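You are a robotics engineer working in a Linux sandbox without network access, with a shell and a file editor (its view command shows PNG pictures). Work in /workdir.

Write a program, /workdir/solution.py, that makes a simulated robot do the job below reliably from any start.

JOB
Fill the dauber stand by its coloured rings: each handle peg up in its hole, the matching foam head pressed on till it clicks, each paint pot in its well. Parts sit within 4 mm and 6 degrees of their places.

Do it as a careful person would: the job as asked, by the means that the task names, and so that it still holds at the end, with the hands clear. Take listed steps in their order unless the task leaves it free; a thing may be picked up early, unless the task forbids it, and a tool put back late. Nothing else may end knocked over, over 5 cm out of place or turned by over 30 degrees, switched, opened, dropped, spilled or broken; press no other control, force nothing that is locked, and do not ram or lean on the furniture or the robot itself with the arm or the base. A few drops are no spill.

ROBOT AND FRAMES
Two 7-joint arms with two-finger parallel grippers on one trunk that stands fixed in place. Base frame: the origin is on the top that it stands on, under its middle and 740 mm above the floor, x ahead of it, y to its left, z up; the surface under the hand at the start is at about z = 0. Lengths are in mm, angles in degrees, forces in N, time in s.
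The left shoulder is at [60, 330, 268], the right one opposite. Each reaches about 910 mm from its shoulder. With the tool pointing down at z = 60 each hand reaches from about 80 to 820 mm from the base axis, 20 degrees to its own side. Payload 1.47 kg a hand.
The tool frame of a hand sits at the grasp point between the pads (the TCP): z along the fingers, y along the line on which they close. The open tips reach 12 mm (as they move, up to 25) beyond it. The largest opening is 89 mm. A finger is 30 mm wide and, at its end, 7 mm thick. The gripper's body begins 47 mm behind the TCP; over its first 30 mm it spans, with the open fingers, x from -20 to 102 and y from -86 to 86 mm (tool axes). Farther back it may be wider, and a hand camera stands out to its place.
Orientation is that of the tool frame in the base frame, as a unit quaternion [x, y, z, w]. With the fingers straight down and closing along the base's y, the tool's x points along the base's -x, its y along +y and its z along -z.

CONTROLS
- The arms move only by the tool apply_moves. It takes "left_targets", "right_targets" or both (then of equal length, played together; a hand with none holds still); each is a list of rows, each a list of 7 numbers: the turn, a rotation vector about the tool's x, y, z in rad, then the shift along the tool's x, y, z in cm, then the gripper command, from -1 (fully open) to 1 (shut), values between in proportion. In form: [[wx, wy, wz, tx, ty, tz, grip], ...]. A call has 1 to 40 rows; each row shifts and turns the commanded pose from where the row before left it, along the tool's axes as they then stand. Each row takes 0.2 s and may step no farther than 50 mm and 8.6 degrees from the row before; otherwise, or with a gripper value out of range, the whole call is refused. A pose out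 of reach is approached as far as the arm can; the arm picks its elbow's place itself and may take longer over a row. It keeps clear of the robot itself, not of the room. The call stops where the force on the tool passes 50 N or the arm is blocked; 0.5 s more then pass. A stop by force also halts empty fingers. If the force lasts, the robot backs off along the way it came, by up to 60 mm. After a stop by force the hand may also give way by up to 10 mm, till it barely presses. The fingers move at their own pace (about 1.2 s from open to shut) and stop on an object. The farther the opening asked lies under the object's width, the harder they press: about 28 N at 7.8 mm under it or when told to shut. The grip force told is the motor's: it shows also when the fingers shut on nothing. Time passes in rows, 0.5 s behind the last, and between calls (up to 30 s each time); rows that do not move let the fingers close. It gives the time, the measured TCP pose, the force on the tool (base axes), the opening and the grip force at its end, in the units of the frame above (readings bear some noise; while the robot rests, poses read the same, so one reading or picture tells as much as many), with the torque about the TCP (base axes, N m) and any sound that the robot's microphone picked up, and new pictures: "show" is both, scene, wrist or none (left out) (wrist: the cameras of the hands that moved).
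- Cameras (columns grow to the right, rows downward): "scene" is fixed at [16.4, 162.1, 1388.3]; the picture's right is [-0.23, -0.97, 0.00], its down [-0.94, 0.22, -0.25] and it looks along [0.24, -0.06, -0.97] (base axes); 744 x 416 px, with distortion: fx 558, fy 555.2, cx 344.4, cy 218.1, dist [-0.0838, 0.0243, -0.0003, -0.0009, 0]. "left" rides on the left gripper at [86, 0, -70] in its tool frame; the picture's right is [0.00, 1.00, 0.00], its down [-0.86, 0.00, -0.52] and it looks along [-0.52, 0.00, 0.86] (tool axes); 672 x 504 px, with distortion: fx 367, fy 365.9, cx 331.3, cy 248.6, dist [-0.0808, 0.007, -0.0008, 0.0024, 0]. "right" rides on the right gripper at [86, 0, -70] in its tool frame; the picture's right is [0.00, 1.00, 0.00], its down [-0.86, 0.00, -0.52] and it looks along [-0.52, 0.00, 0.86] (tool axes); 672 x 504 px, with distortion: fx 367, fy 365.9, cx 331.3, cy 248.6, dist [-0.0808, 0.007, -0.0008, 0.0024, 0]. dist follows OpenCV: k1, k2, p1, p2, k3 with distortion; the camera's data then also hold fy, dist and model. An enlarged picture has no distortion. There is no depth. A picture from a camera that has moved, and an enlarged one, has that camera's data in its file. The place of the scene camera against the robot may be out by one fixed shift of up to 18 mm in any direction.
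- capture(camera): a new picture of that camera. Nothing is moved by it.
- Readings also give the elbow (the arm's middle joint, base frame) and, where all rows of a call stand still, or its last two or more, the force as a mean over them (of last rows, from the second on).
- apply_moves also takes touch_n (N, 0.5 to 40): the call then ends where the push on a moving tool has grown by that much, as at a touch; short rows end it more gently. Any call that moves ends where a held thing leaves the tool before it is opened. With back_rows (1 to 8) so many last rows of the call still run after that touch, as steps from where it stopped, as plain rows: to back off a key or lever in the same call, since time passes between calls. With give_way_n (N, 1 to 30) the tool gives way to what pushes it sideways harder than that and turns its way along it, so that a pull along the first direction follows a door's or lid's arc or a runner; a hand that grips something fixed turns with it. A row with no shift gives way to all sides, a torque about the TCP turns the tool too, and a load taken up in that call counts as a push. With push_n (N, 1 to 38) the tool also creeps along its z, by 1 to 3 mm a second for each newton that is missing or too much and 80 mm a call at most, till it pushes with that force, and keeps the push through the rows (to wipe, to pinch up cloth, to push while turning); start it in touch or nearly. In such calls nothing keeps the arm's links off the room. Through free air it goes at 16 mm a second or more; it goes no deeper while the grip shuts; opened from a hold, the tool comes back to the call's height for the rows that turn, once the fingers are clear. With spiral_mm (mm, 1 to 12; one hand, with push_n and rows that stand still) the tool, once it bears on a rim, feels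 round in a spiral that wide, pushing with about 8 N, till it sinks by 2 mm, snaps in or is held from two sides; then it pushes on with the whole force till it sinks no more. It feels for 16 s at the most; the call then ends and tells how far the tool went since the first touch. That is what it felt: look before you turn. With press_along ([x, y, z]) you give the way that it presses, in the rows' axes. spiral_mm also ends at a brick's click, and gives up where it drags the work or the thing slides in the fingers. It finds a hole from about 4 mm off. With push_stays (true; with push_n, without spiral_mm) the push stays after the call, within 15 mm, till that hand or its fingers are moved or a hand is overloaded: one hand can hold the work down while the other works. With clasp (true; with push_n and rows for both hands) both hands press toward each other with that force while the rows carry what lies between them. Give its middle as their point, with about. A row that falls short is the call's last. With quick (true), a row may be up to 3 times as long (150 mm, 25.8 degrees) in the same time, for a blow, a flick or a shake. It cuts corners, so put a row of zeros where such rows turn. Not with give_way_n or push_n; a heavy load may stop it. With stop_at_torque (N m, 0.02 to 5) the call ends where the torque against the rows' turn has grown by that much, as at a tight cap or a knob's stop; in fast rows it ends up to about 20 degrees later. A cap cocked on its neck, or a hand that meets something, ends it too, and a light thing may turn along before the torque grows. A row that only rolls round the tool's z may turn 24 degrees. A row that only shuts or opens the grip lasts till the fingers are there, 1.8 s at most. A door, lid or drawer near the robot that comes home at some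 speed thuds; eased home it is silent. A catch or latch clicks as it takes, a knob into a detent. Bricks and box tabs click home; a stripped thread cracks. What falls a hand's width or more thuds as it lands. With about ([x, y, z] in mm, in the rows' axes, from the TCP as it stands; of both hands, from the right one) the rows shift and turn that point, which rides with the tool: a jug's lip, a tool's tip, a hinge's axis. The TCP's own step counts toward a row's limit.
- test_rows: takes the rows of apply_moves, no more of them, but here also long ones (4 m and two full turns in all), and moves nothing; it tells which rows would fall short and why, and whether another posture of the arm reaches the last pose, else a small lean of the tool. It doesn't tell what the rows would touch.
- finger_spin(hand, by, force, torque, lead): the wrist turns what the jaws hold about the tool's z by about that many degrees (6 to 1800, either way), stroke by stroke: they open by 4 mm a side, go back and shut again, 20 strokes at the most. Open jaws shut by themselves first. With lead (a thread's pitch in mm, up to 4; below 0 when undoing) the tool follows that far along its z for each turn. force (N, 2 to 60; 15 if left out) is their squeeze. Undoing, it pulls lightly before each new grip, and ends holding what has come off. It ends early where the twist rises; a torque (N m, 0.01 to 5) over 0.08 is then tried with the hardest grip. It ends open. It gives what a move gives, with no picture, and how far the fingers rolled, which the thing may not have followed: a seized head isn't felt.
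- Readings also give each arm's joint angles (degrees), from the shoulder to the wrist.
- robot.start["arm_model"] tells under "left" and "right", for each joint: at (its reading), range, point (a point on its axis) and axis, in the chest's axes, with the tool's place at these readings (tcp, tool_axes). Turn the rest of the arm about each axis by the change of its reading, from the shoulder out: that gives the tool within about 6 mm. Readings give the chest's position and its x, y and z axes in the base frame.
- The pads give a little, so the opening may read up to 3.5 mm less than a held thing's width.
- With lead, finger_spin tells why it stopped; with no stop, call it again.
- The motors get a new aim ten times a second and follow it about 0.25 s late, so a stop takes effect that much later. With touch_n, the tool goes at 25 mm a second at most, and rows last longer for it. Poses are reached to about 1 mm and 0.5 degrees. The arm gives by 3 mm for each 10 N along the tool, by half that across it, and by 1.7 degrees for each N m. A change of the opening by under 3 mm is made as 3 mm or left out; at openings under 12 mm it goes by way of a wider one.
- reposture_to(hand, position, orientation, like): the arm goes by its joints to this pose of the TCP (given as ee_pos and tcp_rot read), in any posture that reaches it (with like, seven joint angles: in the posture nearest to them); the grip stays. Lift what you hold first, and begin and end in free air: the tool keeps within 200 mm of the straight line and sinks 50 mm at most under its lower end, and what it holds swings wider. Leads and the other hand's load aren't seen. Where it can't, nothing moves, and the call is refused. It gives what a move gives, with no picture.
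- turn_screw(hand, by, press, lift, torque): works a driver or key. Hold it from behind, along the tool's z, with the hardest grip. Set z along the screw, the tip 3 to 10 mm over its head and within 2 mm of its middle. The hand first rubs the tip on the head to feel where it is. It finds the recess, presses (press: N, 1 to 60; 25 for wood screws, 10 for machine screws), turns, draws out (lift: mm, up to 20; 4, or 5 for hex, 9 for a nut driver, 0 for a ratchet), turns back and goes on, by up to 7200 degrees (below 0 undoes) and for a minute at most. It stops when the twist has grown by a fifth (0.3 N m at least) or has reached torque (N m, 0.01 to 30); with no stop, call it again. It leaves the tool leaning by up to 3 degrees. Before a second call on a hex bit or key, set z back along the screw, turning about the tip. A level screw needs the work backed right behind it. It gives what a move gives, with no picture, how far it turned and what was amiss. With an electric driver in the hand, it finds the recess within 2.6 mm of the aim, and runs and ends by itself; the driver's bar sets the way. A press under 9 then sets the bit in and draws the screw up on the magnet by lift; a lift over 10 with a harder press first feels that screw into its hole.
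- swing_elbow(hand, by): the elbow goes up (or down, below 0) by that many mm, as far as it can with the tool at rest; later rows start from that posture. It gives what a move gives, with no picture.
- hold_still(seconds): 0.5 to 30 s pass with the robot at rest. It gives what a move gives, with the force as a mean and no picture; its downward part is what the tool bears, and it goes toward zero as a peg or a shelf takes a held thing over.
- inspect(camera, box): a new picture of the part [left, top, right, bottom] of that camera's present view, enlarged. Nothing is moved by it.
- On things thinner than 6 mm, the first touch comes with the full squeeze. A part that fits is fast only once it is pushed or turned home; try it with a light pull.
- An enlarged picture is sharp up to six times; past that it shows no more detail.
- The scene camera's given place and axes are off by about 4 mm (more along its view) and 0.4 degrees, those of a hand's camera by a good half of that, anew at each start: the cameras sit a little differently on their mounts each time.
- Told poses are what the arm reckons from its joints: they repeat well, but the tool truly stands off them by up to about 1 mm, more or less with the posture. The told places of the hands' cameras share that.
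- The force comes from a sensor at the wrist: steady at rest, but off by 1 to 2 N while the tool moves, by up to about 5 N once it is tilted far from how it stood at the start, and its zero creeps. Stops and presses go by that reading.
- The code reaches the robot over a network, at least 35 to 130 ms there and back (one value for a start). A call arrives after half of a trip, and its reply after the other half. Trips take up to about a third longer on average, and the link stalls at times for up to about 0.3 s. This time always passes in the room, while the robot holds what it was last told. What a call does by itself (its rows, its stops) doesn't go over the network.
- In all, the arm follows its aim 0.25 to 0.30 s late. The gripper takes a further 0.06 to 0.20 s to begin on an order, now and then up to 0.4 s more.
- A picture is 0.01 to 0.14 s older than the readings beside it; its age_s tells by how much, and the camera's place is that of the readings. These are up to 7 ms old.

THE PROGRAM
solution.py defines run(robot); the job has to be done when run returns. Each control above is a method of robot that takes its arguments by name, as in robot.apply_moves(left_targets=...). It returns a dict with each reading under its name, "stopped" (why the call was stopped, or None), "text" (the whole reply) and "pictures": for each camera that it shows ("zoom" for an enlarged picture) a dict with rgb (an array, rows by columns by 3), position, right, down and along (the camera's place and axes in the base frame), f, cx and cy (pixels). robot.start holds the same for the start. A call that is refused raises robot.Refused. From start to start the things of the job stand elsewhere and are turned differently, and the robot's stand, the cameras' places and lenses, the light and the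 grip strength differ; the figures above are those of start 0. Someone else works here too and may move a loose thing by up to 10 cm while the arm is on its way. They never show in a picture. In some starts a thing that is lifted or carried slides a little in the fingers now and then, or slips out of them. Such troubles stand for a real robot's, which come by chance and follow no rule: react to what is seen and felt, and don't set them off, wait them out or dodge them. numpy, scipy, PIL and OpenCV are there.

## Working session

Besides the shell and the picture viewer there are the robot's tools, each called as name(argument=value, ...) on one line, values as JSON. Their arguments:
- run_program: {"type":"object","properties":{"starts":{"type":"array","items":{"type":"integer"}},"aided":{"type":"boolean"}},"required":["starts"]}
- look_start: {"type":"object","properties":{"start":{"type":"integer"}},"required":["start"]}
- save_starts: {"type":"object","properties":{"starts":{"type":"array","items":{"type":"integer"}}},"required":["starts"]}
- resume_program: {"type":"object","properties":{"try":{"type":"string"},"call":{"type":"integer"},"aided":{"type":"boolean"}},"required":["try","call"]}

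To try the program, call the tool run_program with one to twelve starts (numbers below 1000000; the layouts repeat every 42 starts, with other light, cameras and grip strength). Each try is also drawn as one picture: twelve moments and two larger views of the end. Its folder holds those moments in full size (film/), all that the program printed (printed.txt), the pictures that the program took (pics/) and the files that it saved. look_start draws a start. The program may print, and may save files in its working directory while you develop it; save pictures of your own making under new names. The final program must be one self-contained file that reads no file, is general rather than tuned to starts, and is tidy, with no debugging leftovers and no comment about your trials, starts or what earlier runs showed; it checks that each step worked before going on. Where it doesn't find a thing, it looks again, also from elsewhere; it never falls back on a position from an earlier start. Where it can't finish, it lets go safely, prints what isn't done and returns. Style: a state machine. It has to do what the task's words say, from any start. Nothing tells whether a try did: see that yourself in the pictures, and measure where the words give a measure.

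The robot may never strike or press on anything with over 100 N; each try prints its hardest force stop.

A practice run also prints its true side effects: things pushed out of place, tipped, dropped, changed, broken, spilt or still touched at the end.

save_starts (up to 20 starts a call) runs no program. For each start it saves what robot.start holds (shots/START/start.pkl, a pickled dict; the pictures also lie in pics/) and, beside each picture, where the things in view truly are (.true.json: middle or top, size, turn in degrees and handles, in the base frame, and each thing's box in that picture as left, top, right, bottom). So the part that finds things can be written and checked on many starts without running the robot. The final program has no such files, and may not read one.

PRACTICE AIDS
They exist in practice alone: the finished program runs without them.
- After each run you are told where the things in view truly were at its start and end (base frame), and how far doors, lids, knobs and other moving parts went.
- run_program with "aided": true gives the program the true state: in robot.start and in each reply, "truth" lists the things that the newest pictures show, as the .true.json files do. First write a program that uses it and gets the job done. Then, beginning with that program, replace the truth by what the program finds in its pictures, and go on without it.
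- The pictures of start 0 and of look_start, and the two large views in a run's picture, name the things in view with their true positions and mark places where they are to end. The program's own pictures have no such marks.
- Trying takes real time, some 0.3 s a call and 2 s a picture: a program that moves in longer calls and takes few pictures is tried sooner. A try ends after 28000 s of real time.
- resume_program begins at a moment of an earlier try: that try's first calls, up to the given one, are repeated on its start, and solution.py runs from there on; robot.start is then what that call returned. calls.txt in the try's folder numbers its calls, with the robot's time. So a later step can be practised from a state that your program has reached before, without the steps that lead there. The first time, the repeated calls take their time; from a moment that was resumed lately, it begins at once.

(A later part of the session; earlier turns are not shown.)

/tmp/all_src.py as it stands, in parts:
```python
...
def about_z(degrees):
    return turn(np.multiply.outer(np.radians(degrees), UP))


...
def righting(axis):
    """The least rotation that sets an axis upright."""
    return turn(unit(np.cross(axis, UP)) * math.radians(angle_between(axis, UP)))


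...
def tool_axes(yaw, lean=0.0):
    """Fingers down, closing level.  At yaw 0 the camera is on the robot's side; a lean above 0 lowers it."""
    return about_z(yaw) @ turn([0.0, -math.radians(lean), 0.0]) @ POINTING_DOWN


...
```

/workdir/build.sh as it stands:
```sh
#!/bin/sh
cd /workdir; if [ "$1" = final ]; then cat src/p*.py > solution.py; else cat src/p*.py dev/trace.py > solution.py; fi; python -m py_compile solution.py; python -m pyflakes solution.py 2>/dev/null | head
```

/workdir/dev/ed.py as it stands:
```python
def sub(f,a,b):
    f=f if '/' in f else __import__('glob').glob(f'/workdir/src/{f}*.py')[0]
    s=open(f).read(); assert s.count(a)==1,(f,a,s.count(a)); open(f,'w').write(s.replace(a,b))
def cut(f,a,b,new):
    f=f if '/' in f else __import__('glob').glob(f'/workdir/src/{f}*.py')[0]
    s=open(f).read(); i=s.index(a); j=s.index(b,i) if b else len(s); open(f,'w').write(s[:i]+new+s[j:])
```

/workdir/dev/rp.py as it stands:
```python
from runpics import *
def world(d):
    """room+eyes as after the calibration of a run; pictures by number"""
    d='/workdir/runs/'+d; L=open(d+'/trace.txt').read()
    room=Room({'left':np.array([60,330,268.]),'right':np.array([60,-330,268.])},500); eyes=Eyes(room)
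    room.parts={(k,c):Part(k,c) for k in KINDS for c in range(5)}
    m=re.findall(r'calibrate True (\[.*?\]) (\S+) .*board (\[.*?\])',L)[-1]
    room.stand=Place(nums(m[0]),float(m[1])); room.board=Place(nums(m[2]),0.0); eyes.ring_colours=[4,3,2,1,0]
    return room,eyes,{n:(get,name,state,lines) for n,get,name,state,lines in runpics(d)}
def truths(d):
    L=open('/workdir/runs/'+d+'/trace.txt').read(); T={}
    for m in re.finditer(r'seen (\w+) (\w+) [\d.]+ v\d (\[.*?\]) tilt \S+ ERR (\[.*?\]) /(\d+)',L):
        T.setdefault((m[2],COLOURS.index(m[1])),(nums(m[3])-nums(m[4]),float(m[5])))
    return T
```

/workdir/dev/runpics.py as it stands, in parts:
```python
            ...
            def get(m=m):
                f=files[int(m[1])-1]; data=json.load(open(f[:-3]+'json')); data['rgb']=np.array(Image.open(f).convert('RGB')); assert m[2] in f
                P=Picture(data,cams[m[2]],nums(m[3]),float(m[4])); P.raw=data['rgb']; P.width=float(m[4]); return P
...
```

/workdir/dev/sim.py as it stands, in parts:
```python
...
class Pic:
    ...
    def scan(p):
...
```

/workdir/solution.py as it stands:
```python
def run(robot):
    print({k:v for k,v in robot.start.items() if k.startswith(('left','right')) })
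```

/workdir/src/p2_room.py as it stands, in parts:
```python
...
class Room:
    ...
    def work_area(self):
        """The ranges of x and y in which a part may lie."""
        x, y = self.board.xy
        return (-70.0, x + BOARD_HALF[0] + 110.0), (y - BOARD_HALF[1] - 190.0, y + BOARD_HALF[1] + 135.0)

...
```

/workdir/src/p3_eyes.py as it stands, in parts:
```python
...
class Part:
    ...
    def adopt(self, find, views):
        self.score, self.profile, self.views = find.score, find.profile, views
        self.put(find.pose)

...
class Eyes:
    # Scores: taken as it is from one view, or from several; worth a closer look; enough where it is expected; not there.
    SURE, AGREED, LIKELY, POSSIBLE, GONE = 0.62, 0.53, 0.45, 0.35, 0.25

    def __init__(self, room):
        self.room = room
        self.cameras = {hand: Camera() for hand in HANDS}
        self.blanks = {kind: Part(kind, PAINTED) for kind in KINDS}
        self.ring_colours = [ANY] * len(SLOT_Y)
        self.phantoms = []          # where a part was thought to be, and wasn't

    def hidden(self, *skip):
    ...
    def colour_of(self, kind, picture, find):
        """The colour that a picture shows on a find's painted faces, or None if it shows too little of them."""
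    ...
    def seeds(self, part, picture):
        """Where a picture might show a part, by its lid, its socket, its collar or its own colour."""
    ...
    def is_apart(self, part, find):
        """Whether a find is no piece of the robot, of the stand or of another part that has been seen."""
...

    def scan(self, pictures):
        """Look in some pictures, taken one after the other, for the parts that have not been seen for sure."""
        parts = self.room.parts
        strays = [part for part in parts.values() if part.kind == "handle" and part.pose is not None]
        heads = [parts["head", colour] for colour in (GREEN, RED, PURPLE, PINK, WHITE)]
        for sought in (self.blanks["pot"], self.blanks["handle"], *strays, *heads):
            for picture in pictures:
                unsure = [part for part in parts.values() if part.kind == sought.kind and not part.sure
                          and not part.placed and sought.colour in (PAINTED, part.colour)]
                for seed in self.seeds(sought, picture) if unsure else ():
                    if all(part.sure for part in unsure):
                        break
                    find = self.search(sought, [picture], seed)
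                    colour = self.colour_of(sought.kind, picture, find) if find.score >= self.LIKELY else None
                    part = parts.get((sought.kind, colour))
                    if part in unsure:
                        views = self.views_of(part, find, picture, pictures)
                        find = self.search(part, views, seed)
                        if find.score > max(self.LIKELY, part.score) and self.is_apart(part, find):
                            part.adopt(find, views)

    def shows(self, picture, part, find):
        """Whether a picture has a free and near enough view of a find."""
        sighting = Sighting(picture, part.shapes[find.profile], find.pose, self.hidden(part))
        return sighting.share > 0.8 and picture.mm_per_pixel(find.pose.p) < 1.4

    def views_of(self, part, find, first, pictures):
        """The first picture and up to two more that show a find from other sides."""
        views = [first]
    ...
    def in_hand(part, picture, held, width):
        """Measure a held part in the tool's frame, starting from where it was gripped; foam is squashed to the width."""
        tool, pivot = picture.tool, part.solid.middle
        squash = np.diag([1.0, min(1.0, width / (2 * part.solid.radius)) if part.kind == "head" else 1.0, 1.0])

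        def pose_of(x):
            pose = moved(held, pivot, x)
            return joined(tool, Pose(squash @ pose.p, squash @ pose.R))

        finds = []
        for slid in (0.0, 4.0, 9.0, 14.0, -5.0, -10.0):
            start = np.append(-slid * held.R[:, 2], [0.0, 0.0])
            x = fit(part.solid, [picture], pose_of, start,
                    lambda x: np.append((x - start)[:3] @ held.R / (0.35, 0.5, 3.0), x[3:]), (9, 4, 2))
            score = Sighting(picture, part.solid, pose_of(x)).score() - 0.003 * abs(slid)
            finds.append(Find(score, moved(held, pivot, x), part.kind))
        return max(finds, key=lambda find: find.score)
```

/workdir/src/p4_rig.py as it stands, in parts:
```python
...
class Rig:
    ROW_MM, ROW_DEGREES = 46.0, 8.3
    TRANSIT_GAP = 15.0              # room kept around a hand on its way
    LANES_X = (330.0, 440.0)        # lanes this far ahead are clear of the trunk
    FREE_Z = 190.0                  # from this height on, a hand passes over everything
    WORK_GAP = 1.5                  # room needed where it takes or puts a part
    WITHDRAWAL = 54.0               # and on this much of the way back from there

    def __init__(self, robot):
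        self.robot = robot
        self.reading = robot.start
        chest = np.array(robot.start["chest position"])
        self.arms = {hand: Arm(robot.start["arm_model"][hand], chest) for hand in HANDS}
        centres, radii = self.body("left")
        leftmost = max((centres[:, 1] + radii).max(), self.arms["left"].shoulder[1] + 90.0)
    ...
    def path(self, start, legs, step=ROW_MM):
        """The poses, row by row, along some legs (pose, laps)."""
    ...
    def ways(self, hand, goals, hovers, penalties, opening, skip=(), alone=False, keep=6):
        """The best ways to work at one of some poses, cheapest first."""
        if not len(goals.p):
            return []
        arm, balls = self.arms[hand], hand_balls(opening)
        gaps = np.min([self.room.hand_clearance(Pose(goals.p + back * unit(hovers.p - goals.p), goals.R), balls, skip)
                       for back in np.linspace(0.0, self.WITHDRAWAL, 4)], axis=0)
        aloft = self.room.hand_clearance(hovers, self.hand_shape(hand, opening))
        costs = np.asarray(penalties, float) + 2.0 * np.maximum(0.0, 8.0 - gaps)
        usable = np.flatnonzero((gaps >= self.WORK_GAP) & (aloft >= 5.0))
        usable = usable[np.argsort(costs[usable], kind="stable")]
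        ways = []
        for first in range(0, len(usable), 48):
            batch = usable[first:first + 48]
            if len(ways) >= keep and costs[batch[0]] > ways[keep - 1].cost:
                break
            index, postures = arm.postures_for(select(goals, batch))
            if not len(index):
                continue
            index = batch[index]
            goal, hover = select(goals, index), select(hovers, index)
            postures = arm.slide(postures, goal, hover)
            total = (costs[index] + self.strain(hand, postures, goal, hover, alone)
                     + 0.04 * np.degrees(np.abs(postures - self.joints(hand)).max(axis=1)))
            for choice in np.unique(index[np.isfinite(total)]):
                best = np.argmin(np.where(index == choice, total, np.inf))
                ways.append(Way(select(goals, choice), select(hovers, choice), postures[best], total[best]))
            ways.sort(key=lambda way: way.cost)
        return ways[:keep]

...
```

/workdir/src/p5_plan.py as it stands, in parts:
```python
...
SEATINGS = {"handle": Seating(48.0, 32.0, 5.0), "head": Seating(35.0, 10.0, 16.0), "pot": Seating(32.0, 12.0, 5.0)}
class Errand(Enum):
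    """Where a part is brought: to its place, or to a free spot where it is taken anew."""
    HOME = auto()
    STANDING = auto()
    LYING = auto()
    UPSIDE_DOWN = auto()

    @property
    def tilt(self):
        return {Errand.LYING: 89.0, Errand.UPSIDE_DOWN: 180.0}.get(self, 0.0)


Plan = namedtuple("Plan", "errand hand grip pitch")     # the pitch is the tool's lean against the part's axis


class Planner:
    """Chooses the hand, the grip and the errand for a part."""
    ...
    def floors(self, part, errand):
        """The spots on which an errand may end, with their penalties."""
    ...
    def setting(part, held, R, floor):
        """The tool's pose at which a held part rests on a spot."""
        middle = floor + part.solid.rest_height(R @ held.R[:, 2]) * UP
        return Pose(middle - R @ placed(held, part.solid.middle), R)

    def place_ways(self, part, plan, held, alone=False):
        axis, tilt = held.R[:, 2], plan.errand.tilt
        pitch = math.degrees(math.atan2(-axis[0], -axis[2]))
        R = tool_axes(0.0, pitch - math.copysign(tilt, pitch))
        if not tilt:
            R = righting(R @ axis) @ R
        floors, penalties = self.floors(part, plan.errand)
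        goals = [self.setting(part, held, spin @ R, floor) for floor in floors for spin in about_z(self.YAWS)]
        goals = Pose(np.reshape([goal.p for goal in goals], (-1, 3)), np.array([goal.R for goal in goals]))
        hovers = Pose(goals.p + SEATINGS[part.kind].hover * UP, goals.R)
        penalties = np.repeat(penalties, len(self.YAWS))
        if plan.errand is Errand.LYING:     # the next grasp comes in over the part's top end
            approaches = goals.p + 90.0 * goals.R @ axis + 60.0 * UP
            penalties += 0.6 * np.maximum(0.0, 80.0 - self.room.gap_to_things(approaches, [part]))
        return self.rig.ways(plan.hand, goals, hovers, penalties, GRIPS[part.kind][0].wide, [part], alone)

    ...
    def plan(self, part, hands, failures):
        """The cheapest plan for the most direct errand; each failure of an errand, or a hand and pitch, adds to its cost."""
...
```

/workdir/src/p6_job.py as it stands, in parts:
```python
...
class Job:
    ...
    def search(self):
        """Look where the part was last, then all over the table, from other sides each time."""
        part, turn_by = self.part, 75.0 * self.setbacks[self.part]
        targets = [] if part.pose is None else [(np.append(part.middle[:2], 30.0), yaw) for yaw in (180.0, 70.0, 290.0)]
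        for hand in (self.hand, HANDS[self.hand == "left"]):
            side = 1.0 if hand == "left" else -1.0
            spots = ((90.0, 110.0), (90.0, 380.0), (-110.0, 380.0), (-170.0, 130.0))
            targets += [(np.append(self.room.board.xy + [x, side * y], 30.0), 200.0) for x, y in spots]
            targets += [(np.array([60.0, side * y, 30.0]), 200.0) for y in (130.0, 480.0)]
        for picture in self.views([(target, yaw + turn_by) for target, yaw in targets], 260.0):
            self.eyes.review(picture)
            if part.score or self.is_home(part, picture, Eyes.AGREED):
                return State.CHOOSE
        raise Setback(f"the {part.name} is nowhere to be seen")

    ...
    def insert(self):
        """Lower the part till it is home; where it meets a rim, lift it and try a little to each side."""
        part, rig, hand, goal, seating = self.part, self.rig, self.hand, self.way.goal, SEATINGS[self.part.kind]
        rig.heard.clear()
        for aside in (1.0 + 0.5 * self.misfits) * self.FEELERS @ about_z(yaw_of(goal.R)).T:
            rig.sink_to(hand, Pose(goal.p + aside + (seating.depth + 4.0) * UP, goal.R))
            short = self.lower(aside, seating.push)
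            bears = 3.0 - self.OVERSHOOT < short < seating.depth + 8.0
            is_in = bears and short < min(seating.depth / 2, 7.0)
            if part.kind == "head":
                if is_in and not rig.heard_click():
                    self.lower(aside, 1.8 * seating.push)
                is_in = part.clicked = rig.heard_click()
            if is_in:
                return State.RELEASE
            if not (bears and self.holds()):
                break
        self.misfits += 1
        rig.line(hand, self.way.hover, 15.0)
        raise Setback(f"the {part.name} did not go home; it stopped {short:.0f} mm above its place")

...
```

```bash
cd /workdir && cat > /tmp/e1.py <<'E'
from ed import *
sub('p2','return (-70.0, x +','return (0.0, x +')
sub('p4','''    WORK_GAP = 1.5                  # room needed where it takes or puts a part
''','''    WORK_GAP = 1.0                  # room needed where it takes or puts a part (twice that while planning ahead)
''')
s=open('/workdir/src/p4_rig.py').read().replace('alone','ahead'); open('/workdir/src/p4_rig.py','w').write(s)
s=open('/workdir/src/p5_plan.py').read().replace('alone','ahead'); open('/workdir/src/p5_plan.py','w').write(s)
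sub('p4','and (unless ahead) to the other arm','and (unless planning ahead) to the other arm')
sub('p4','(gaps >= self.WORK_GAP)','(gaps >= self.WORK_GAP * (1 + ahead))')
cut('p5','        R = tool_axes(0.0, pitch - math.copysign(tilt, pitch))','        if plan.errand is Errand.LYING:     # the next','''        lean = pitch - math.copysign(tilt, pitch)
        if tilt:                            # a part that is let go a little askew settles by itself
            attitudes = [(tool_axes(0.0, lean), 0.0), (tool_axes(0.0, lean - math.copysign(6.0, lean)), 6.0)]
        else:
            attitudes = [(righting(tool_axes(0.0, lean) @ axis) @ tool_axes(0.0, lean), 0.0)]
        options = [(*self.setting(part, held, spin @ R, floor), detour + askew)
                   for floor, detour in zip(*self.floors(part, plan.errand))
                   for R, askew in attitudes for spin in about_z(self.YAWS)]
        if not options:
            return []
        p, R, penalties = (np.array(column) for column in zip(*options))
        goals, hovers = Pose(p, R), Pose(p + SEATINGS[part.kind].hover * UP, R)
''')
sub('p3','(0.0, 4.0, 9.0, 14.0, -5.0, -10.0)','(0.0, 4.0, 9.0, 14.0, 19.0, -5.0, -10.0)')
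sub('p6','short < seating.depth + 8.0','short < seating.depth + 5.0')
cut('p3','    def scan(self','    def shows(self','''    def scan(self, pictures):
        """Look in some pictures, taken one after the other, for the parts that have not been seen for sure."""
        parts = self.room.parts
        strays = [part for part in parts.values() if part.kind == "handle" and part.pose is not None]
        heads = [parts["head", colour] for colour in (GREEN, RED, PURPLE, PINK, WHITE)]
        for sought in (self.blanks["pot"], self.blanks["handle"], *strays, *heads):
            wanted = [part for part in parts.values() if part.kind == sought.kind and not (part.sure or part.placed)
                      and sought.colour in (PAINTED, part.colour)]
            for picture in pictures:
                for seed in self.seeds(sought, picture) if wanted else ():
                    find = self.search(sought, [picture], seed)
                    colour = self.colour_of(sought.kind, picture, find) if find.score >= self.LIKELY else None
                    part = parts.get((sought.kind, colour))
                    if part in wanted:
                        views = self.views_of(part, find, picture, pictures)
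                        self.consider(part, self.search(part, views, seed), views)
                        if part.sure and len(part.views) > 1:
                            wanted.remove(part)
                    if not wanted:
                        break

    def consider(self, part, find, views):
        """Take a find for the part if it is the most credible so far."""
        credit = find.score + self.SECOND_VIEW * (len(views) > 1)
        if find.score > self.LIKELY and credit > part.credit and self.is_apart(part, find):
            part.adopt(find, views)

''')
sub('p3','''    @property
    def sure(self):
        """Whether one picture showed it plainly, or several agree."""
        return self.score >= (Eyes.SURE if len(self.views) < 2 else Eyes.AGREED)
''','''    @property
    def credit(self):
        return self.score + Eyes.SECOND_VIEW * (len(self.views) > 1)

    @property
    def sure(self):
        """Whether one picture showed it plainly, or several agree."""
        return self.credit >= Eyes.SURE
''')
sub('p3','''    # Scores: taken as it is from one view, or from several; worth a closer look; enough where it is expected; not there.
    SURE, AGREED, LIKELY, POSSIBLE, GONE = 0.62, 0.53, 0.45, 0.35, 0.25
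''','''    # Scores: taken as it is; worth a closer look; enough where it is expected; not there.
    SURE, LIKELY, POSSIBLE, GONE = 0.62, 0.45, 0.35, 0.25
    SECOND_VIEW = 0.09              # what it adds to a score that views from two sides agree
''')
sub('p6','Eyes.AGREED','Eyes.SURE - Eyes.SECOND_VIEW')
E
PYTHONPATH=dev python /tmp/e1.py && ./build.sh && cat > dev/t6.py <<'E'
"""replay the sweep's scan of some runs"""
from rp import *
import resource
def one(d):
    room,eyes,P=world(d); L=open(f'/workdir/runs/{d}/trace.txt').read()
    pics=[P[n][0]() for n in P if P[n][2] in('SURVEY','SWEEP')]
    T=truths(d); t=time.process_time(); eyes.scan(pics); bad=[]
    for key,p in room.parts.items():
        e=None if p.pose is None or key not in T else np.linalg.norm(p.middle-T[key][0])
        if e is None or e>3.5 or not p.sure or len(p.views)<2: bad.append(f"{p.name} {p.score:.2f} v{len(p.views)} err {e if e is None else round(e,1)}")
    return f"{d} cpu {time.process_time()-t:.0f} rss {resource.getrusage(0).ru_maxrss//1024} {bad}"
from multiprocessing import Pool
with Pool(2) as Q:
    for r in Q.imap(one,[os.path.basename(d) for a in sys.argv[1:] for d in sorted(glob.glob(f'/workdir/runs/{a}*')) if 'seen' in open(d+'/trace.txt').read()]): print(r,flush=True)
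E
cd dev; OMP_NUM_THREADS=1 python t6.py 021 016 012
```

```text
021_start43 cpu 12 rss 336 []
021_start48 cpu 15 rss 345 ['white head 0.45 v1 err 11.1']
021_start52 cpu 6 rss 345 []
021_start55 cpu 16 rss 345 ['white head 0.63 v1 err 0.4']
021_start59 cpu 12 rss 345 ['white head 0.70 v1 err 2.6']
021_start64 cpu 6 rss 348 []
016_start52 cpu 6 rss 346 []
016_start55 cpu 14 rss 346 []
016_start57 cpu 6 rss 348 []
016_start72 cpu 13 rss 348 []
016_start76 cpu 16 rss 346 []
016_start81 cpu 14 rss 348 []
012_start1 cpu 13 rss 346 []
012_start10 cpu 11 rss 348 []
012_start19 cpu 12 rss 350 []
012_start6 cpu 14 rss 354 ['white head 0.46 v1 err 4.5']
```

```bash
cd /workdir; ls; wc -l src/*; cat build.sh
```

```text
__pycache__
build.sh
dev
pics
runs
shots
solution.py
src
src_old1
src_old2
src_old3
src_old4
start0
survey.py
   143 src/p0_head.py
   353 src/p1_sight.py
   253 src/p2_room.py
   448 src/p3_eyes.py
   300 src/p4_rig.py
   138 src/p5_plan.py
   417 src/p6_job.py
  2052 total
#!/bin/sh
cd /workdir; if [ "$1" = final ]; then cat src/p*.py > solution.py; else cat src/p*.py dev/trace.py > solution.py; fi; python -m py_compile solution.py; python -m pyflakes solution.py 2>/dev/null | head
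```

```bash
cd /workdir; cat src/p0_head.py src/p1_sight.py
```

```text
"""Fill the dauber stand: handles into their holes, foam heads onto the pegs, pots into their wells.

The job is a state machine (class Job).  It rests on three layers:
  Eyes   finds the stand and the parts by fitting their outlines to the hand cameras' pictures,
  Room   tells how far a hand or an arm stays from everything around it,
  Rig    plans and drives the two arms.
Lengths are in mm, angles in degrees unless a name says otherwise, forces in N; all in the base frame.
"""
import math
from collections import Counter, defaultdict, namedtuple
from dataclasses import dataclass
from enum import Enum, auto
from itertools import islice, product

import cv2
import numpy as np
from scipy.optimize import least_squares, linear_sum_assignment
from scipy.spatial.transform import Rotation

HANDS = ("left", "right")
COLOURS = ("white", "pink", "purple", "red", "green")
KINDS = ("handle", "head", "pot")

# The board and the stand.  The stand's x runs from its wells to its holes, its y along the rows.
BOARD_TOP, BOARD_HALF = 9.0, np.array([175.0, 410.0])
STAND_HALF, STAND_STEP = np.array([52.0, 160.0]), 2.0
SLOT_Y = np.array([-128.0, -64.0, 0.0, 64.0, 128.0])
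HOLE_X, HOLE_TOP, HOLE_FLOOR, HOLE_RING = 29.0, 49.0, 17.0, 17.0
WELL_X, WELL_TOP, WELL_FLOOR, WELL_RING = -26.0, 27.0, 15.0, 24.0
SOCKET_RADIUS, SOCKET_TOP = 16.0, 33.0
RINGS = ((HOLE_X, HOLE_TOP, HOLE_RING), (WELL_X, WELL_TOP, WELL_RING))
COLLAR_TOP = 86.0                   # above a handle's foot; the head comes to sit on it

FULL_OPENING = 89.0
UP = np.array([0.0, 0.0, 1.0])
POINTING_DOWN = np.diag([-1.0, 1.0, -1.0])

Pose = namedtuple("Pose", "p R")


# ---------------------------------------------------------------------------------------- geometry

def unit(v):
    v = np.asarray(v, float)
    return v / np.maximum(np.linalg.norm(v, axis=-1, keepdims=True), 1e-12)


def select(table, keep):
    """Some rows of a named tuple of arrays."""
    return type(table)(*(column[keep] for column in table))


def turn(rotvec):
    return Rotation.from_rotvec(rotvec).as_matrix()


def rotvec_of(matrix):
    return Rotation.from_matrix(matrix).as_rotvec()


def about_z(degrees):
    return turn(np.multiply.outer(np.radians(degrees), UP))


def wrapped(degrees):
    return (degrees + 180.0) % 360.0 - 180.0


def angle_between(a, b):
    return math.degrees(math.acos(np.clip(np.dot(unit(a), unit(b)), -1.0, 1.0)))


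def frame_around(axis):
    """A rotation whose z column is the axis and whose y column is level."""
    return about_z(math.degrees(math.atan2(axis[1], axis[0]))) @ turn([0.0, math.radians(angle_between(axis, UP)), 0.0])


def righting(axis):
    """The least rotation that sets an axis upright."""
    return turn(unit(np.cross(axis, UP)) * math.radians(angle_between(axis, UP)))


def placed(pose, points):
    return points @ pose.R.T + pose.p


def joined(outer, inner):
    """A pose that is given in the frame of another, in the base frame."""
    return Pose(placed(outer, inner.p), outer.R @ inner.R)


def relative(outer, pose):
    return Pose((pose.p - outer.p) @ outer.R, outer.R.T @ pose.R)


def circle(count):
    angles = (np.arange(count) + 0.5) * 2 * math.pi / count
    return np.column_stack([np.cos(angles), np.sin(angles), np.zeros(count)])


def level_grid(xs, ys, z):
    return np.stack(np.meshgrid(xs, ys, [z], indexing="ij"), axis=-1)[:, :, 0]


def tool_axes(yaw, lean=0.0):
    """Fingers down, closing level.  At yaw 0 the camera is on the robot's side; a lean above 0 lowers it."""
    return about_z(yaw) @ turn([0.0, -math.radians(lean), 0.0]) @ POINTING_DOWN


def yaw_of(R):
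    return math.degrees(math.atan2(-R[0, 1], R[1, 1]))


def between(a, b, steps, laps=0):
    """Poses along the straight way from a to b (without a); laps adds whole turns about the vertical."""
    swing = wrapped(yaw_of(b.R) - yaw_of(a.R)) + 360.0 * laps
    rest = rotvec_of(a.R.T @ about_z(-swing) @ b.R)
    share = np.arange(1, steps + 1) / steps
    return Pose(a.p + np.outer(share, b.p - a.p), about_z(share * swing) @ a.R @ turn(np.outer(share, rest)))


def steps_between(a, b, step_mm, step_degrees, laps=0):
    swing = wrapped(yaw_of(b.R) - yaw_of(a.R)) + 360.0 * laps
    rest = math.degrees(np.linalg.norm(rotvec_of(a.R.T @ about_z(-swing) @ b.R)))
    return max(1, math.ceil(np.linalg.norm(b.p - a.p) / step_mm), math.ceil((abs(swing) + rest) / step_degrees))


@dataclass
class Place:
    """Where a flat-standing thing is: its middle on the table and its turn."""
    xy: np.ndarray
    yaw: float

    @property
    def pose(self):
        return Pose(np.append(self.xy, 0.0), about_z(self.yaw))

    def to_base(self, local):
        return np.asarray(local, float) @ about_z(self.yaw).T + np.append(self.xy, 0.0)

    def to_local(self, points):
        return (np.asarray(points, float) - np.append(self.xy, 0.0)) @ about_z(self.yaw)


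# ---------------------------------------------------------------------------------------- pictures and shapes

MATERIALS = COLOURS + ("black", "wood", "brown", "any", "painted")
WHITE, PINK, PURPLE, RED, GREEN, BLACK, WOOD, BROWN, ANY, PAINTED = range(len(MATERIALS))
OWN, BACKGROUND = -1, -2            # in a profile: the part's own colour; beside an outline: whatever lies behind

# Profiles from the foot up: (height, radius, material of the band that starts there).
PROFILES = {
    "pot": [(0, 0, OWN), (0.01, 15.8, OWN), (1.2, 16.9, OWN), (12, 17.1, WHITE), (30.3, 17, ANY), (33.1, 16.9, BLACK),
            (44.3, 16.9, BLACK), (45, 16, BLACK), (45.01, 11.6, OWN), (45.02, 0, OWN)],
    "head": [(0.02, 0, ANY), (0.01, 4, WHITE), (0, 16.6, WHITE), (12, 16.6, WHITE), (12.01, 15, OWN), (15.9, 19.7, OWN),
             (21, 20.3, OWN), (30.1, 20.3, OWN), (34.4, 18.2, OWN), (39.1, 14.5, OWN), (41.9, 9.3, OWN), (42.5, 0, OWN)],
    "handle": [(0, 0, OWN), (0.01, 5.9, OWN), (80, 5.9, WOOD), (80.01, 10, WOOD), (86, 10, WOOD), (86.01, 4, WOOD),
               (96, 3.8, WOOD), (96.01, 0, WOOD)],
}
PROFILES["handle in socket"] = [(0, 0, BROWN), (0.01, 15.8, BROWN), (23.8, 15.9, BROWN), (23.81, 5.9, OWN),
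                                *PROFILES["handle"][2:]]

Edges = namedtuple("Edges", "points across inner outer")    # `across` points from the inner side to the outer
Outline = namedtuple("Outline", "edges patches materials")  # patches are spots well inside, of these materials


def ramp(x, zero, one):
    return np.clip((x - zero) / (one - zero), 0.0, 1.0)


class Solid:
    """A solid of revolution about its z axis, made of conical bands."""
    SPACING = 2.6

    def __init__(self, profile, colour):
        self.heights, self.radii, materials = np.array(profile, float).T
        self.materials = np.append(np.where(materials == OWN, colour, materials)[:-1].astype(int), BACKGROUND)
        self.slopes = np.diff(self.radii) / np.diff(self.heights)
        self.length, self.radius = self.heights.max(), self.radii.max()
        self.middle = self.length / 2 * UP
        rims = [(circle(int(2 * math.pi * r / self.SPACING)), h, r) for h, r in zip(self.heights, self.radii) if r > 1]
        self.rim_points = np.vstack([ring * r + h * UP for ring, h, r in rims])
        self.rim_tangents = np.vstack([np.cross(UP, ring) for ring, _, _ in rims])
        counts = np.ceil(np.hypot(np.diff(self.heights), np.diff(self.radii)) / self.SPACING).astype(int)
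        counts[np.abs(self.slopes) > 20] = 0
        self.side_bands = np.repeat(np.arange(len(counts)), counts)
        self.side_heights = np.concatenate([h + (np.arange(n) + 0.5) / max(n, 1) * rise
                                            for h, rise, n in zip(self.heights, np.diff(self.heights), counts)])

    def radius_at(self, height):
        """The radius that each band's cone has at a height."""
        return self.radii[:-1] + self.slopes * (height - self.heights[:-1])

    def rest_height(self, axis):
        """How high the middle lies above the floor when the solid rests with its axis so."""
        return np.max(self.radii * math.hypot(axis[0], axis[1]) - (self.heights - self.middle[2]) * axis[2])

    def cast(self, eye, targets):
        """The material that the eye sees toward each target, and how far behind the target it lies."""
        rays = unit(targets - eye)
        rho, lift = self.radius_at(eye[2]), rays[:, 2:] * self.slopes
        a = 1.0 - rays[:, 2:] ** 2 - lift ** 2
        b = rays[:, :2] @ eye[:2, None] - lift * rho
        with np.errstate(invalid="ignore", divide="ignore"):
            root = np.sqrt(b * b - a * (eye[:2] @ eye[:2] - rho ** 2))
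            depths = np.stack([(-b - root) / a, (-b + root) / a])
            heights = eye[2] + depths * rays[:, 2:]
            on_band = (heights - self.heights[:-1]) * (heights - self.heights[1:]) <= 0
        depths = np.where(on_band, depths, 1e6).min(axis=0)
        nearest = depths.min(axis=1)
        bands = np.where(nearest < 1e6, depths.argmin(axis=1), -1)
        return self.materials[bands], nearest - np.linalg.norm(targets - eye, axis=1)

    def outline(self, eye, margin):
        """The edges that an eye sees, with the materials that lie a margin to either side of them."""
        bands, heights = self.side_bands, self.side_heights
        cosine = self.radius_at(eye[2])[bands] / max(math.hypot(eye[0], eye[1]), 1e-6)
        bands, heights, cosine = (np.tile(x[np.abs(cosine) < 1], 2) for x in (bands, heights, cosine))
        angles = math.atan2(eye[1], eye[0]) + np.arccos(cosine) * np.repeat([1, -1], len(bands) // 2)
        radial = np.column_stack([np.cos(angles), np.sin(angles), np.zeros(len(angles))])
        radii = self.radii[bands] + self.slopes[bands] * (heights - self.heights[bands])
        points = np.vstack([self.rim_points, radial * radii[:, None] + heights[:, None] * UP])
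        tangents = np.vstack([self.rim_tangents, radial * self.slopes[bands, None] + UP])
        across = unit(np.cross(tangents, points - eye))
        (one, one_depth), (two, two_depth) = (self.cast(eye, points + side * across) for side in (-0.02, 0.02))
        keep = (one != two) & (np.minimum(one_depth, two_depth) > -2.5)
        points, across = points[keep], across[keep] * np.where(one[keep] == BACKGROUND, -1.0, 1.0)[:, None]
        inner, outer = (self.cast(eye, points + side * across)[0] for side in (-margin, margin))
        edges = select(Edges(points, across, inner, outer), (inner != outer) & (inner != BACKGROUND))
        spine = np.outer(np.clip(edges.points[::2, 2], self.radius, self.length - self.radius), UP)
        patches = 0.45 * edges.points[::2] + 0.55 * spine
        materials = self.cast(eye, patches)[0]
        return Outline(edges, patches[materials >= 0], materials[materials >= 0])

    @staticmethod
    def along(edges, sight):
        return np.cross(edges.across, sight)


class Flat:
    """Edges that lie level and look the same from everywhere."""

    def __init__(self, points, across, inner, outer, inset):
        inner, outer = (np.broadcast_to(material, len(points)) for material in (inner, outer))
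        self.whole = Outline(Edges(points, across, inner, outer), (points - inset * across)[::3], inner[::3])
        self.middle = points.mean(axis=0)

    def outline(self, eye, margin):
        return self.whole

    @staticmethod
    def along(edges, sight):
        return np.cross(edges.across, UP)


def ring_shape(colours):
    """The outer edges of the stand's coloured rings, in the stand's frame."""
    rings = [(circle(int(1.6 * rim)), rim, np.array([x, y, z]), colour)
             for y, colour in zip(SLOT_Y, colours) for x, z, rim in RINGS]
    return Flat(np.vstack([centre + rim * ring for ring, rim, centre, _ in rings]), np.vstack([r[0] for r in rings]),
                np.concatenate([[colour] * len(ring) for ring, _, _, colour in rings]), WOOD, 2.6)


def board_shape():
    """The edges of the board's top, in the board's frame."""
    points, across = [], []
    for axis in (0, 1):
        for side in (-1.0, 1.0):
            for position in np.arange(15.0 - BOARD_HALF[1 - axis], BOARD_HALF[1 - axis], 20.0):
                points.append([*np.roll([side * BOARD_HALF[axis], position], axis), BOARD_TOP])
                across.append([*np.roll([side, 0.0], axis), 0.0])
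    return Flat(np.array(points), np.array(across), WOOD, ANY, 8.0)


def paint_and_wood(red, blue):
    """Log colour ratios, split into the share that light from the wood leaves as it is and the share that it adds to."""
    return 0.87 * red + 0.49 * blue, 0.49 * red - 0.87 * blue


class Camera:
    """What is known of a hand's camera: where it sits on the tool and how it renders white."""
    TILT = 31.0

    def __init__(self):
        self.told_mount = Pose(np.array([86.0, 0.0, -70.0]), turn([0.0, -math.radians(self.TILT), 0.0]) @ about_z(90.0))
        self.mount = self.told_mount
        self.cast = np.array([0.06, -0.10])


class Picture:
    """A hand camera's picture, with the tool's pose and what each pixel's colour looks like."""
    SIDE = 2.5                      # pixels from an edge at which the colours beside it are read

    def __init__(self, data, camera, tcp, opening):
        self.camera = camera
        self.tool = Pose(tcp, np.column_stack([data["right"], data["down"], data["along"]]) @ camera.told_mount.R.T)
        self.focal, self.centre = np.array([data["f"], data["fy"]]), np.array([data["cx"], data["cy"]])
        self.distortion = np.array(data["dist"], float)
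        self.rgb = cv2.GaussianBlur(data["rgb"].astype(np.float32), (0, 0), 0.7)
        self.size = np.array(self.rgb.shape[1::-1])
        self.free = np.zeros(self.rgb.shape[:2], bool)
        self.free[4:-4, 4:-4] = True
        self.cover_fingers(opening)
        self.classify()

    # -- geometry

    @property
    def pose(self):
        mount = self.camera.mount
        return Pose(placed(self.tool, mount.p), self.tool.R @ mount.R)

    def project(self, points):
        pose = self.pose
        local = (points - pose.p) @ pose.R
        x, y = np.moveaxis(np.clip(local[..., :2] / np.maximum(local[..., 2:], 1.0), -1.6, 1.6), -1, 0)
        k1, k2, p1, p2, _ = self.distortion
        r2 = x * x + y * y
        gain = 1.0 + r2 * (k1 + k2 * r2)
        return np.stack([x * gain + 2 * p1 * x * y + p2 * (r2 + 2 * x * x),
                         y * gain + 2 * p2 * x * y + p1 * (r2 + 2 * y * y)], axis=-1) * self.focal + self.centre

    def at_height(self, pixels, z):
        """The points at a height that some pixels show."""
        plain = (np.asarray(pixels, float).reshape(-1, 1, 2) - self.centre) / self.focal
        plain = cv2.undistortPoints(plain, np.eye(3), self.distortion)[:, 0]
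        pose = self.pose
        rays = np.column_stack([plain, np.ones(len(plain))]) @ pose.R.T
        return pose.p + rays * ((z - pose.p[2]) / np.minimum(rays[:, 2], -0.05))[:, None]

    def mm_per_pixel(self, point):
        return np.linalg.norm(point - self.pose.p) / self.focal[0]

    def cover(self, points):
        """Leave out the pixels behind a convex body."""
        hull, mask = cv2.convexHull(self.project(points).astype(np.int32)), np.zeros(self.free.shape, np.uint8)
        cv2.fillConvexPoly(mask, hull, 1)
        self.free &= cv2.polylines(mask, [hull], True, 1, 9) == 0

    def cover_fingers(self, opening):
        tip, half = fingertip(opening), opening / 2
        for side in (-1, 1):
            for sections in (((0, 1, 7), (-13, 1, 11), (-38, 1, 16)),
                             ((-28, 6, 15), (-38, 5, 24), (-50, 5, 28), (-62, 12, 40))):
                corners = [(x, side * (half + y), tip + z) for z, *ys in sections for y in ys for x in (-15, 15)]
                self.cover(placed(self.tool, np.array(corners)))

    def lookup(self, table, pixels, *more):
        columns, rows = np.moveaxis(np.clip(np.rint(pixels), 0, self.size - 1).astype(int), -1, 0)
        return table[(rows, columns, *more)]

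    # -- colour

    def classify(self):
        logs = np.log(self.rgb + 4.0)
        self.cast = self.camera.cast
        self.chroma = logs[..., ::2] - logs[..., 1:2] - self.cast.astype(np.float32)
        light = logs.mean(axis=2)
        light -= np.percentile(light[self.free], 65)
        red, blue = self.chroma[..., 0], self.chroma[..., 1]
        paint, woodiness = paint_and_wood(red, blue)
        woodiness += 0.17 * np.minimum(light, 0.0)
        hue = np.degrees(np.arctan2(blue + 0.12, red - 0.05))

        def hues(low, high):
            return ramp(hue, low - 4.0, low + 4.0) * ramp(hue, high + 4.0, high - 4.0)

        plain, dull = ramp(np.abs(paint), 0.25, 0.13), ramp(np.abs(paint), 0.42, 0.27)
        self.likeness = np.stack([
            plain * ramp(woodiness, 0.22, 0.12) * ramp(light, -1.1, -0.7),
            ramp(paint, 0.17, 0.3) * hues(19.0, 47.0),
            ramp(paint, 0.12, 0.25) * hues(47.0, 110.0),
            ramp(paint, 0.2, 0.35) * hues(-30.0, 21.0),
            ramp(paint, -0.12, -0.25),
            dull * ramp(light, -0.35, -0.6),
            plain * ramp(woodiness, 0.08, 0.16),
            dull * ramp(light, -0.2, -0.45) * ramp(woodiness, -0.15, -0.03),
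            np.ones_like(light)], axis=2).astype(np.float16)

    def looks_like(self, material, pixels):
        return self.lookup(self.likeness, pixels, np.minimum(material, ANY)).astype(float)

    def colours_at(self, pixels):
        flat = pixels.reshape(len(pixels), -1, 2).astype(np.float32)
        return cv2.remap(self.rgb, flat, None, cv2.INTER_LINEAR,
                         borderMode=cv2.BORDER_REPLICATE).reshape(*pixels.shape[:-1], 3)

    def side_agreement(self, pixels, normals, inner, outer):
        """How well the colours on both sides of some edge pixels suit the materials expected there."""
        inside, outside = pixels - self.SIDE * normals, pixels + self.SIDE * normals
        stands_out = np.where((inner > WHITE) & (inner < BLACK), 1.0, 0.0)
        beyond = np.where(outer == BACKGROUND, 1.0 - stands_out * self.looks_like(inner, outside),
                          self.looks_like(outer, outside))
        return (0.1 + 0.9 * self.looks_like(inner, inside)) * (0.2 + 0.8 * beyond)


def contrast(one, two):
    """From 0 for two like colours to 1 for a plain edge."""
    step = np.linalg.norm(one - two, axis=-1) / (np.linalg.norm(one + two, axis=-1) / 2 + 30.0)
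    return step ** 2 / (step ** 2 + 0.05 ** 2)


class Sighting:
    """A shape at a pose, as one picture would show it; `hidden` tells which points other things cover."""

    def __init__(self, picture, shape, pose, hidden=None):
        self.picture, self.pose = picture, pose
        scale = picture.mm_per_pixel(placed(pose, shape.middle))
        eye = np.linalg.solve(pose.R, picture.pose.p - pose.p)
        edges, patches, materials = shape.outline(eye, Picture.SIDE * scale)
        points = placed(pose, np.vstack([edges.points, patches]))
        pixels = picture.project(points)
        seen = picture.lookup(picture.free, pixels)
        if hidden is not None and seen.any():
            seen[seen] = ~hidden(points[seen], picture.pose.p)
        on_edges, on_patches = seen[:len(edges.points)], seen[len(edges.points):]
        self.share = on_edges.mean() if len(on_edges) else 0.0
        self.edges, self.pixels = select(edges, on_edges), pixels[:len(on_edges)][on_edges]
        self.patches, self.materials = pixels[len(on_edges):][on_patches], materials[on_patches]
        along = shape.along(self.edges, unit(self.edges.points - eye))
        ahead = picture.project(placed(pose, self.edges.points + 0.1 * along)) - self.pixels
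        aside = picture.project(placed(pose, self.edges.points + 0.1 * self.edges.across)) - self.pixels
        self.normals = unit(ahead[:, ::-1] * [1.0, -1.0])
        self.normals *= np.sign((self.normals * aside).sum(axis=1))[:, None]
        self.found = self.quality = None

    def is_usable(self):
        return len(self.pixels) >= 12 and len(self.patches) >= 3

    def patch_agreement(self, shifts):
        return self.picture.looks_like(self.materials, self.patches + shifts[:, None]).mean(axis=1)

    def slide(self, reach, step):
        """The shift within some pixels at which the outline suits the picture best, and its score there."""
        line = np.arange(-(reach // step), reach // step + 1) * step
        shifts = np.stack(np.meshgrid(line, line), axis=-1).reshape(-1, 2)
        every = slice(None, None, max(1, len(self.pixels) // 50))
        edges, normals, pixels = select(self.edges, every), self.normals[every], self.pixels[every] + shifts[:, None]
        sides = (self.picture.lookup(self.picture.rgb, pixels + side * normals) for side in (-0.8 * step, 0.8 * step))
        fitting = contrast(*sides) * self.picture.side_agreement(pixels, normals, edges.inner, edges.outer)
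        scores = fitting.mean(axis=1) * np.sqrt(self.patch_agreement(shifts))
        return shifts[scores.argmax()], scores.max()

    def match(self, reach):
        """Find each edge in the picture, within some pixels across it."""
        offsets = np.arange(-reach - 1.5, reach + 1.6, 0.5)
        pixels = self.pixels[:, None] + offsets[:, None] * self.normals[:, None]
        along = self.normals[:, None, ::-1] * [1.0, -1.0]
        colours = sum(self.picture.colours_at(pixels + side * along) for side in (-1.2, 0.0, 1.2)) / 3
        slope = np.linalg.norm(colours[:, 4:] - colours[:, :-4], axis=2)
        before, here, after = slope[:, :-2], slope[:, 1:-1], slope[:, 2:]
        quality = contrast(colours[:, 5:-1], colours[:, 1:-5]) * (here >= before) * (here > after)
        quality *= self.picture.side_agreement(pixels[:, 3:-3], self.normals[:, None],
                                               self.edges.inner[:, None], self.edges.outer[:, None])
        rank = quality * np.sqrt(np.sqrt(here)) / (1.0 + (offsets[3:-3] / reach) ** 2)
        best = np.arange(len(rank)), rank.argmax(axis=1)
        bend = np.minimum(before[best] + after[best] - 2 * here[best], -1e-6)
        offset = offsets[3:-3][best[1]] + np.clip(0.25 * (before[best] - after[best]) / bend, -0.25, 0.25)
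        self.found, self.quality = self.pixels + offset[:, None] * self.normals, quality[best]
        return self

    def misses(self, pose):
        """Pixels by which the edges of the shape at a pose miss those found."""
        return ((self.picture.project(placed(pose, self.edges.points)) - self.found) * self.normals).sum(axis=1)

    def score(self):
        """From 0 to 1: how much of the outline the picture bears out."""
        if not self.is_usable():
            return 0.0
        closeness = np.exp(-0.5 * (self.match(2.5).misses(self.pose) / 1.3) ** 2)
        return float((self.quality * closeness).mean() * np.sqrt(self.patch_agreement(np.zeros((1, 2)))[0]))


def fit(shape, pictures, pose_of, start, prior, reaches, hidden=None):
    """The parameters at which a shape's edges lie best on those in the pictures.

    pose_of maps parameters to a pose; prior maps them to misses in units of their spread.
    """
    x = np.array(start, float)
    for reach in reaches:
        pose = pose_of(x)
        sightings = [Sighting(picture, shape, pose, hidden) for picture in pictures]
        sightings = [sighting.match(reach) for sighting in sightings if sighting.is_usable()]
        if not sightings:
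            break
        weights = np.sqrt(np.concatenate([sighting.quality for sighting in sightings]))
        tolerance = max(0.6, reach / 4)

        def residuals(x):
            pose = pose_of(x)
            misses = np.concatenate([sighting.misses(pose) for sighting in sightings])
            softened = np.sign(misses) * tolerance * np.sqrt(np.log1p((misses / tolerance) ** 2))
            return np.concatenate([weights * softened, prior(x)])

        x = least_squares(residuals, x, method="lm", xtol=1e-3, ftol=1e-3, max_nfev=12 * (len(x) + 1)).x
    return x
```

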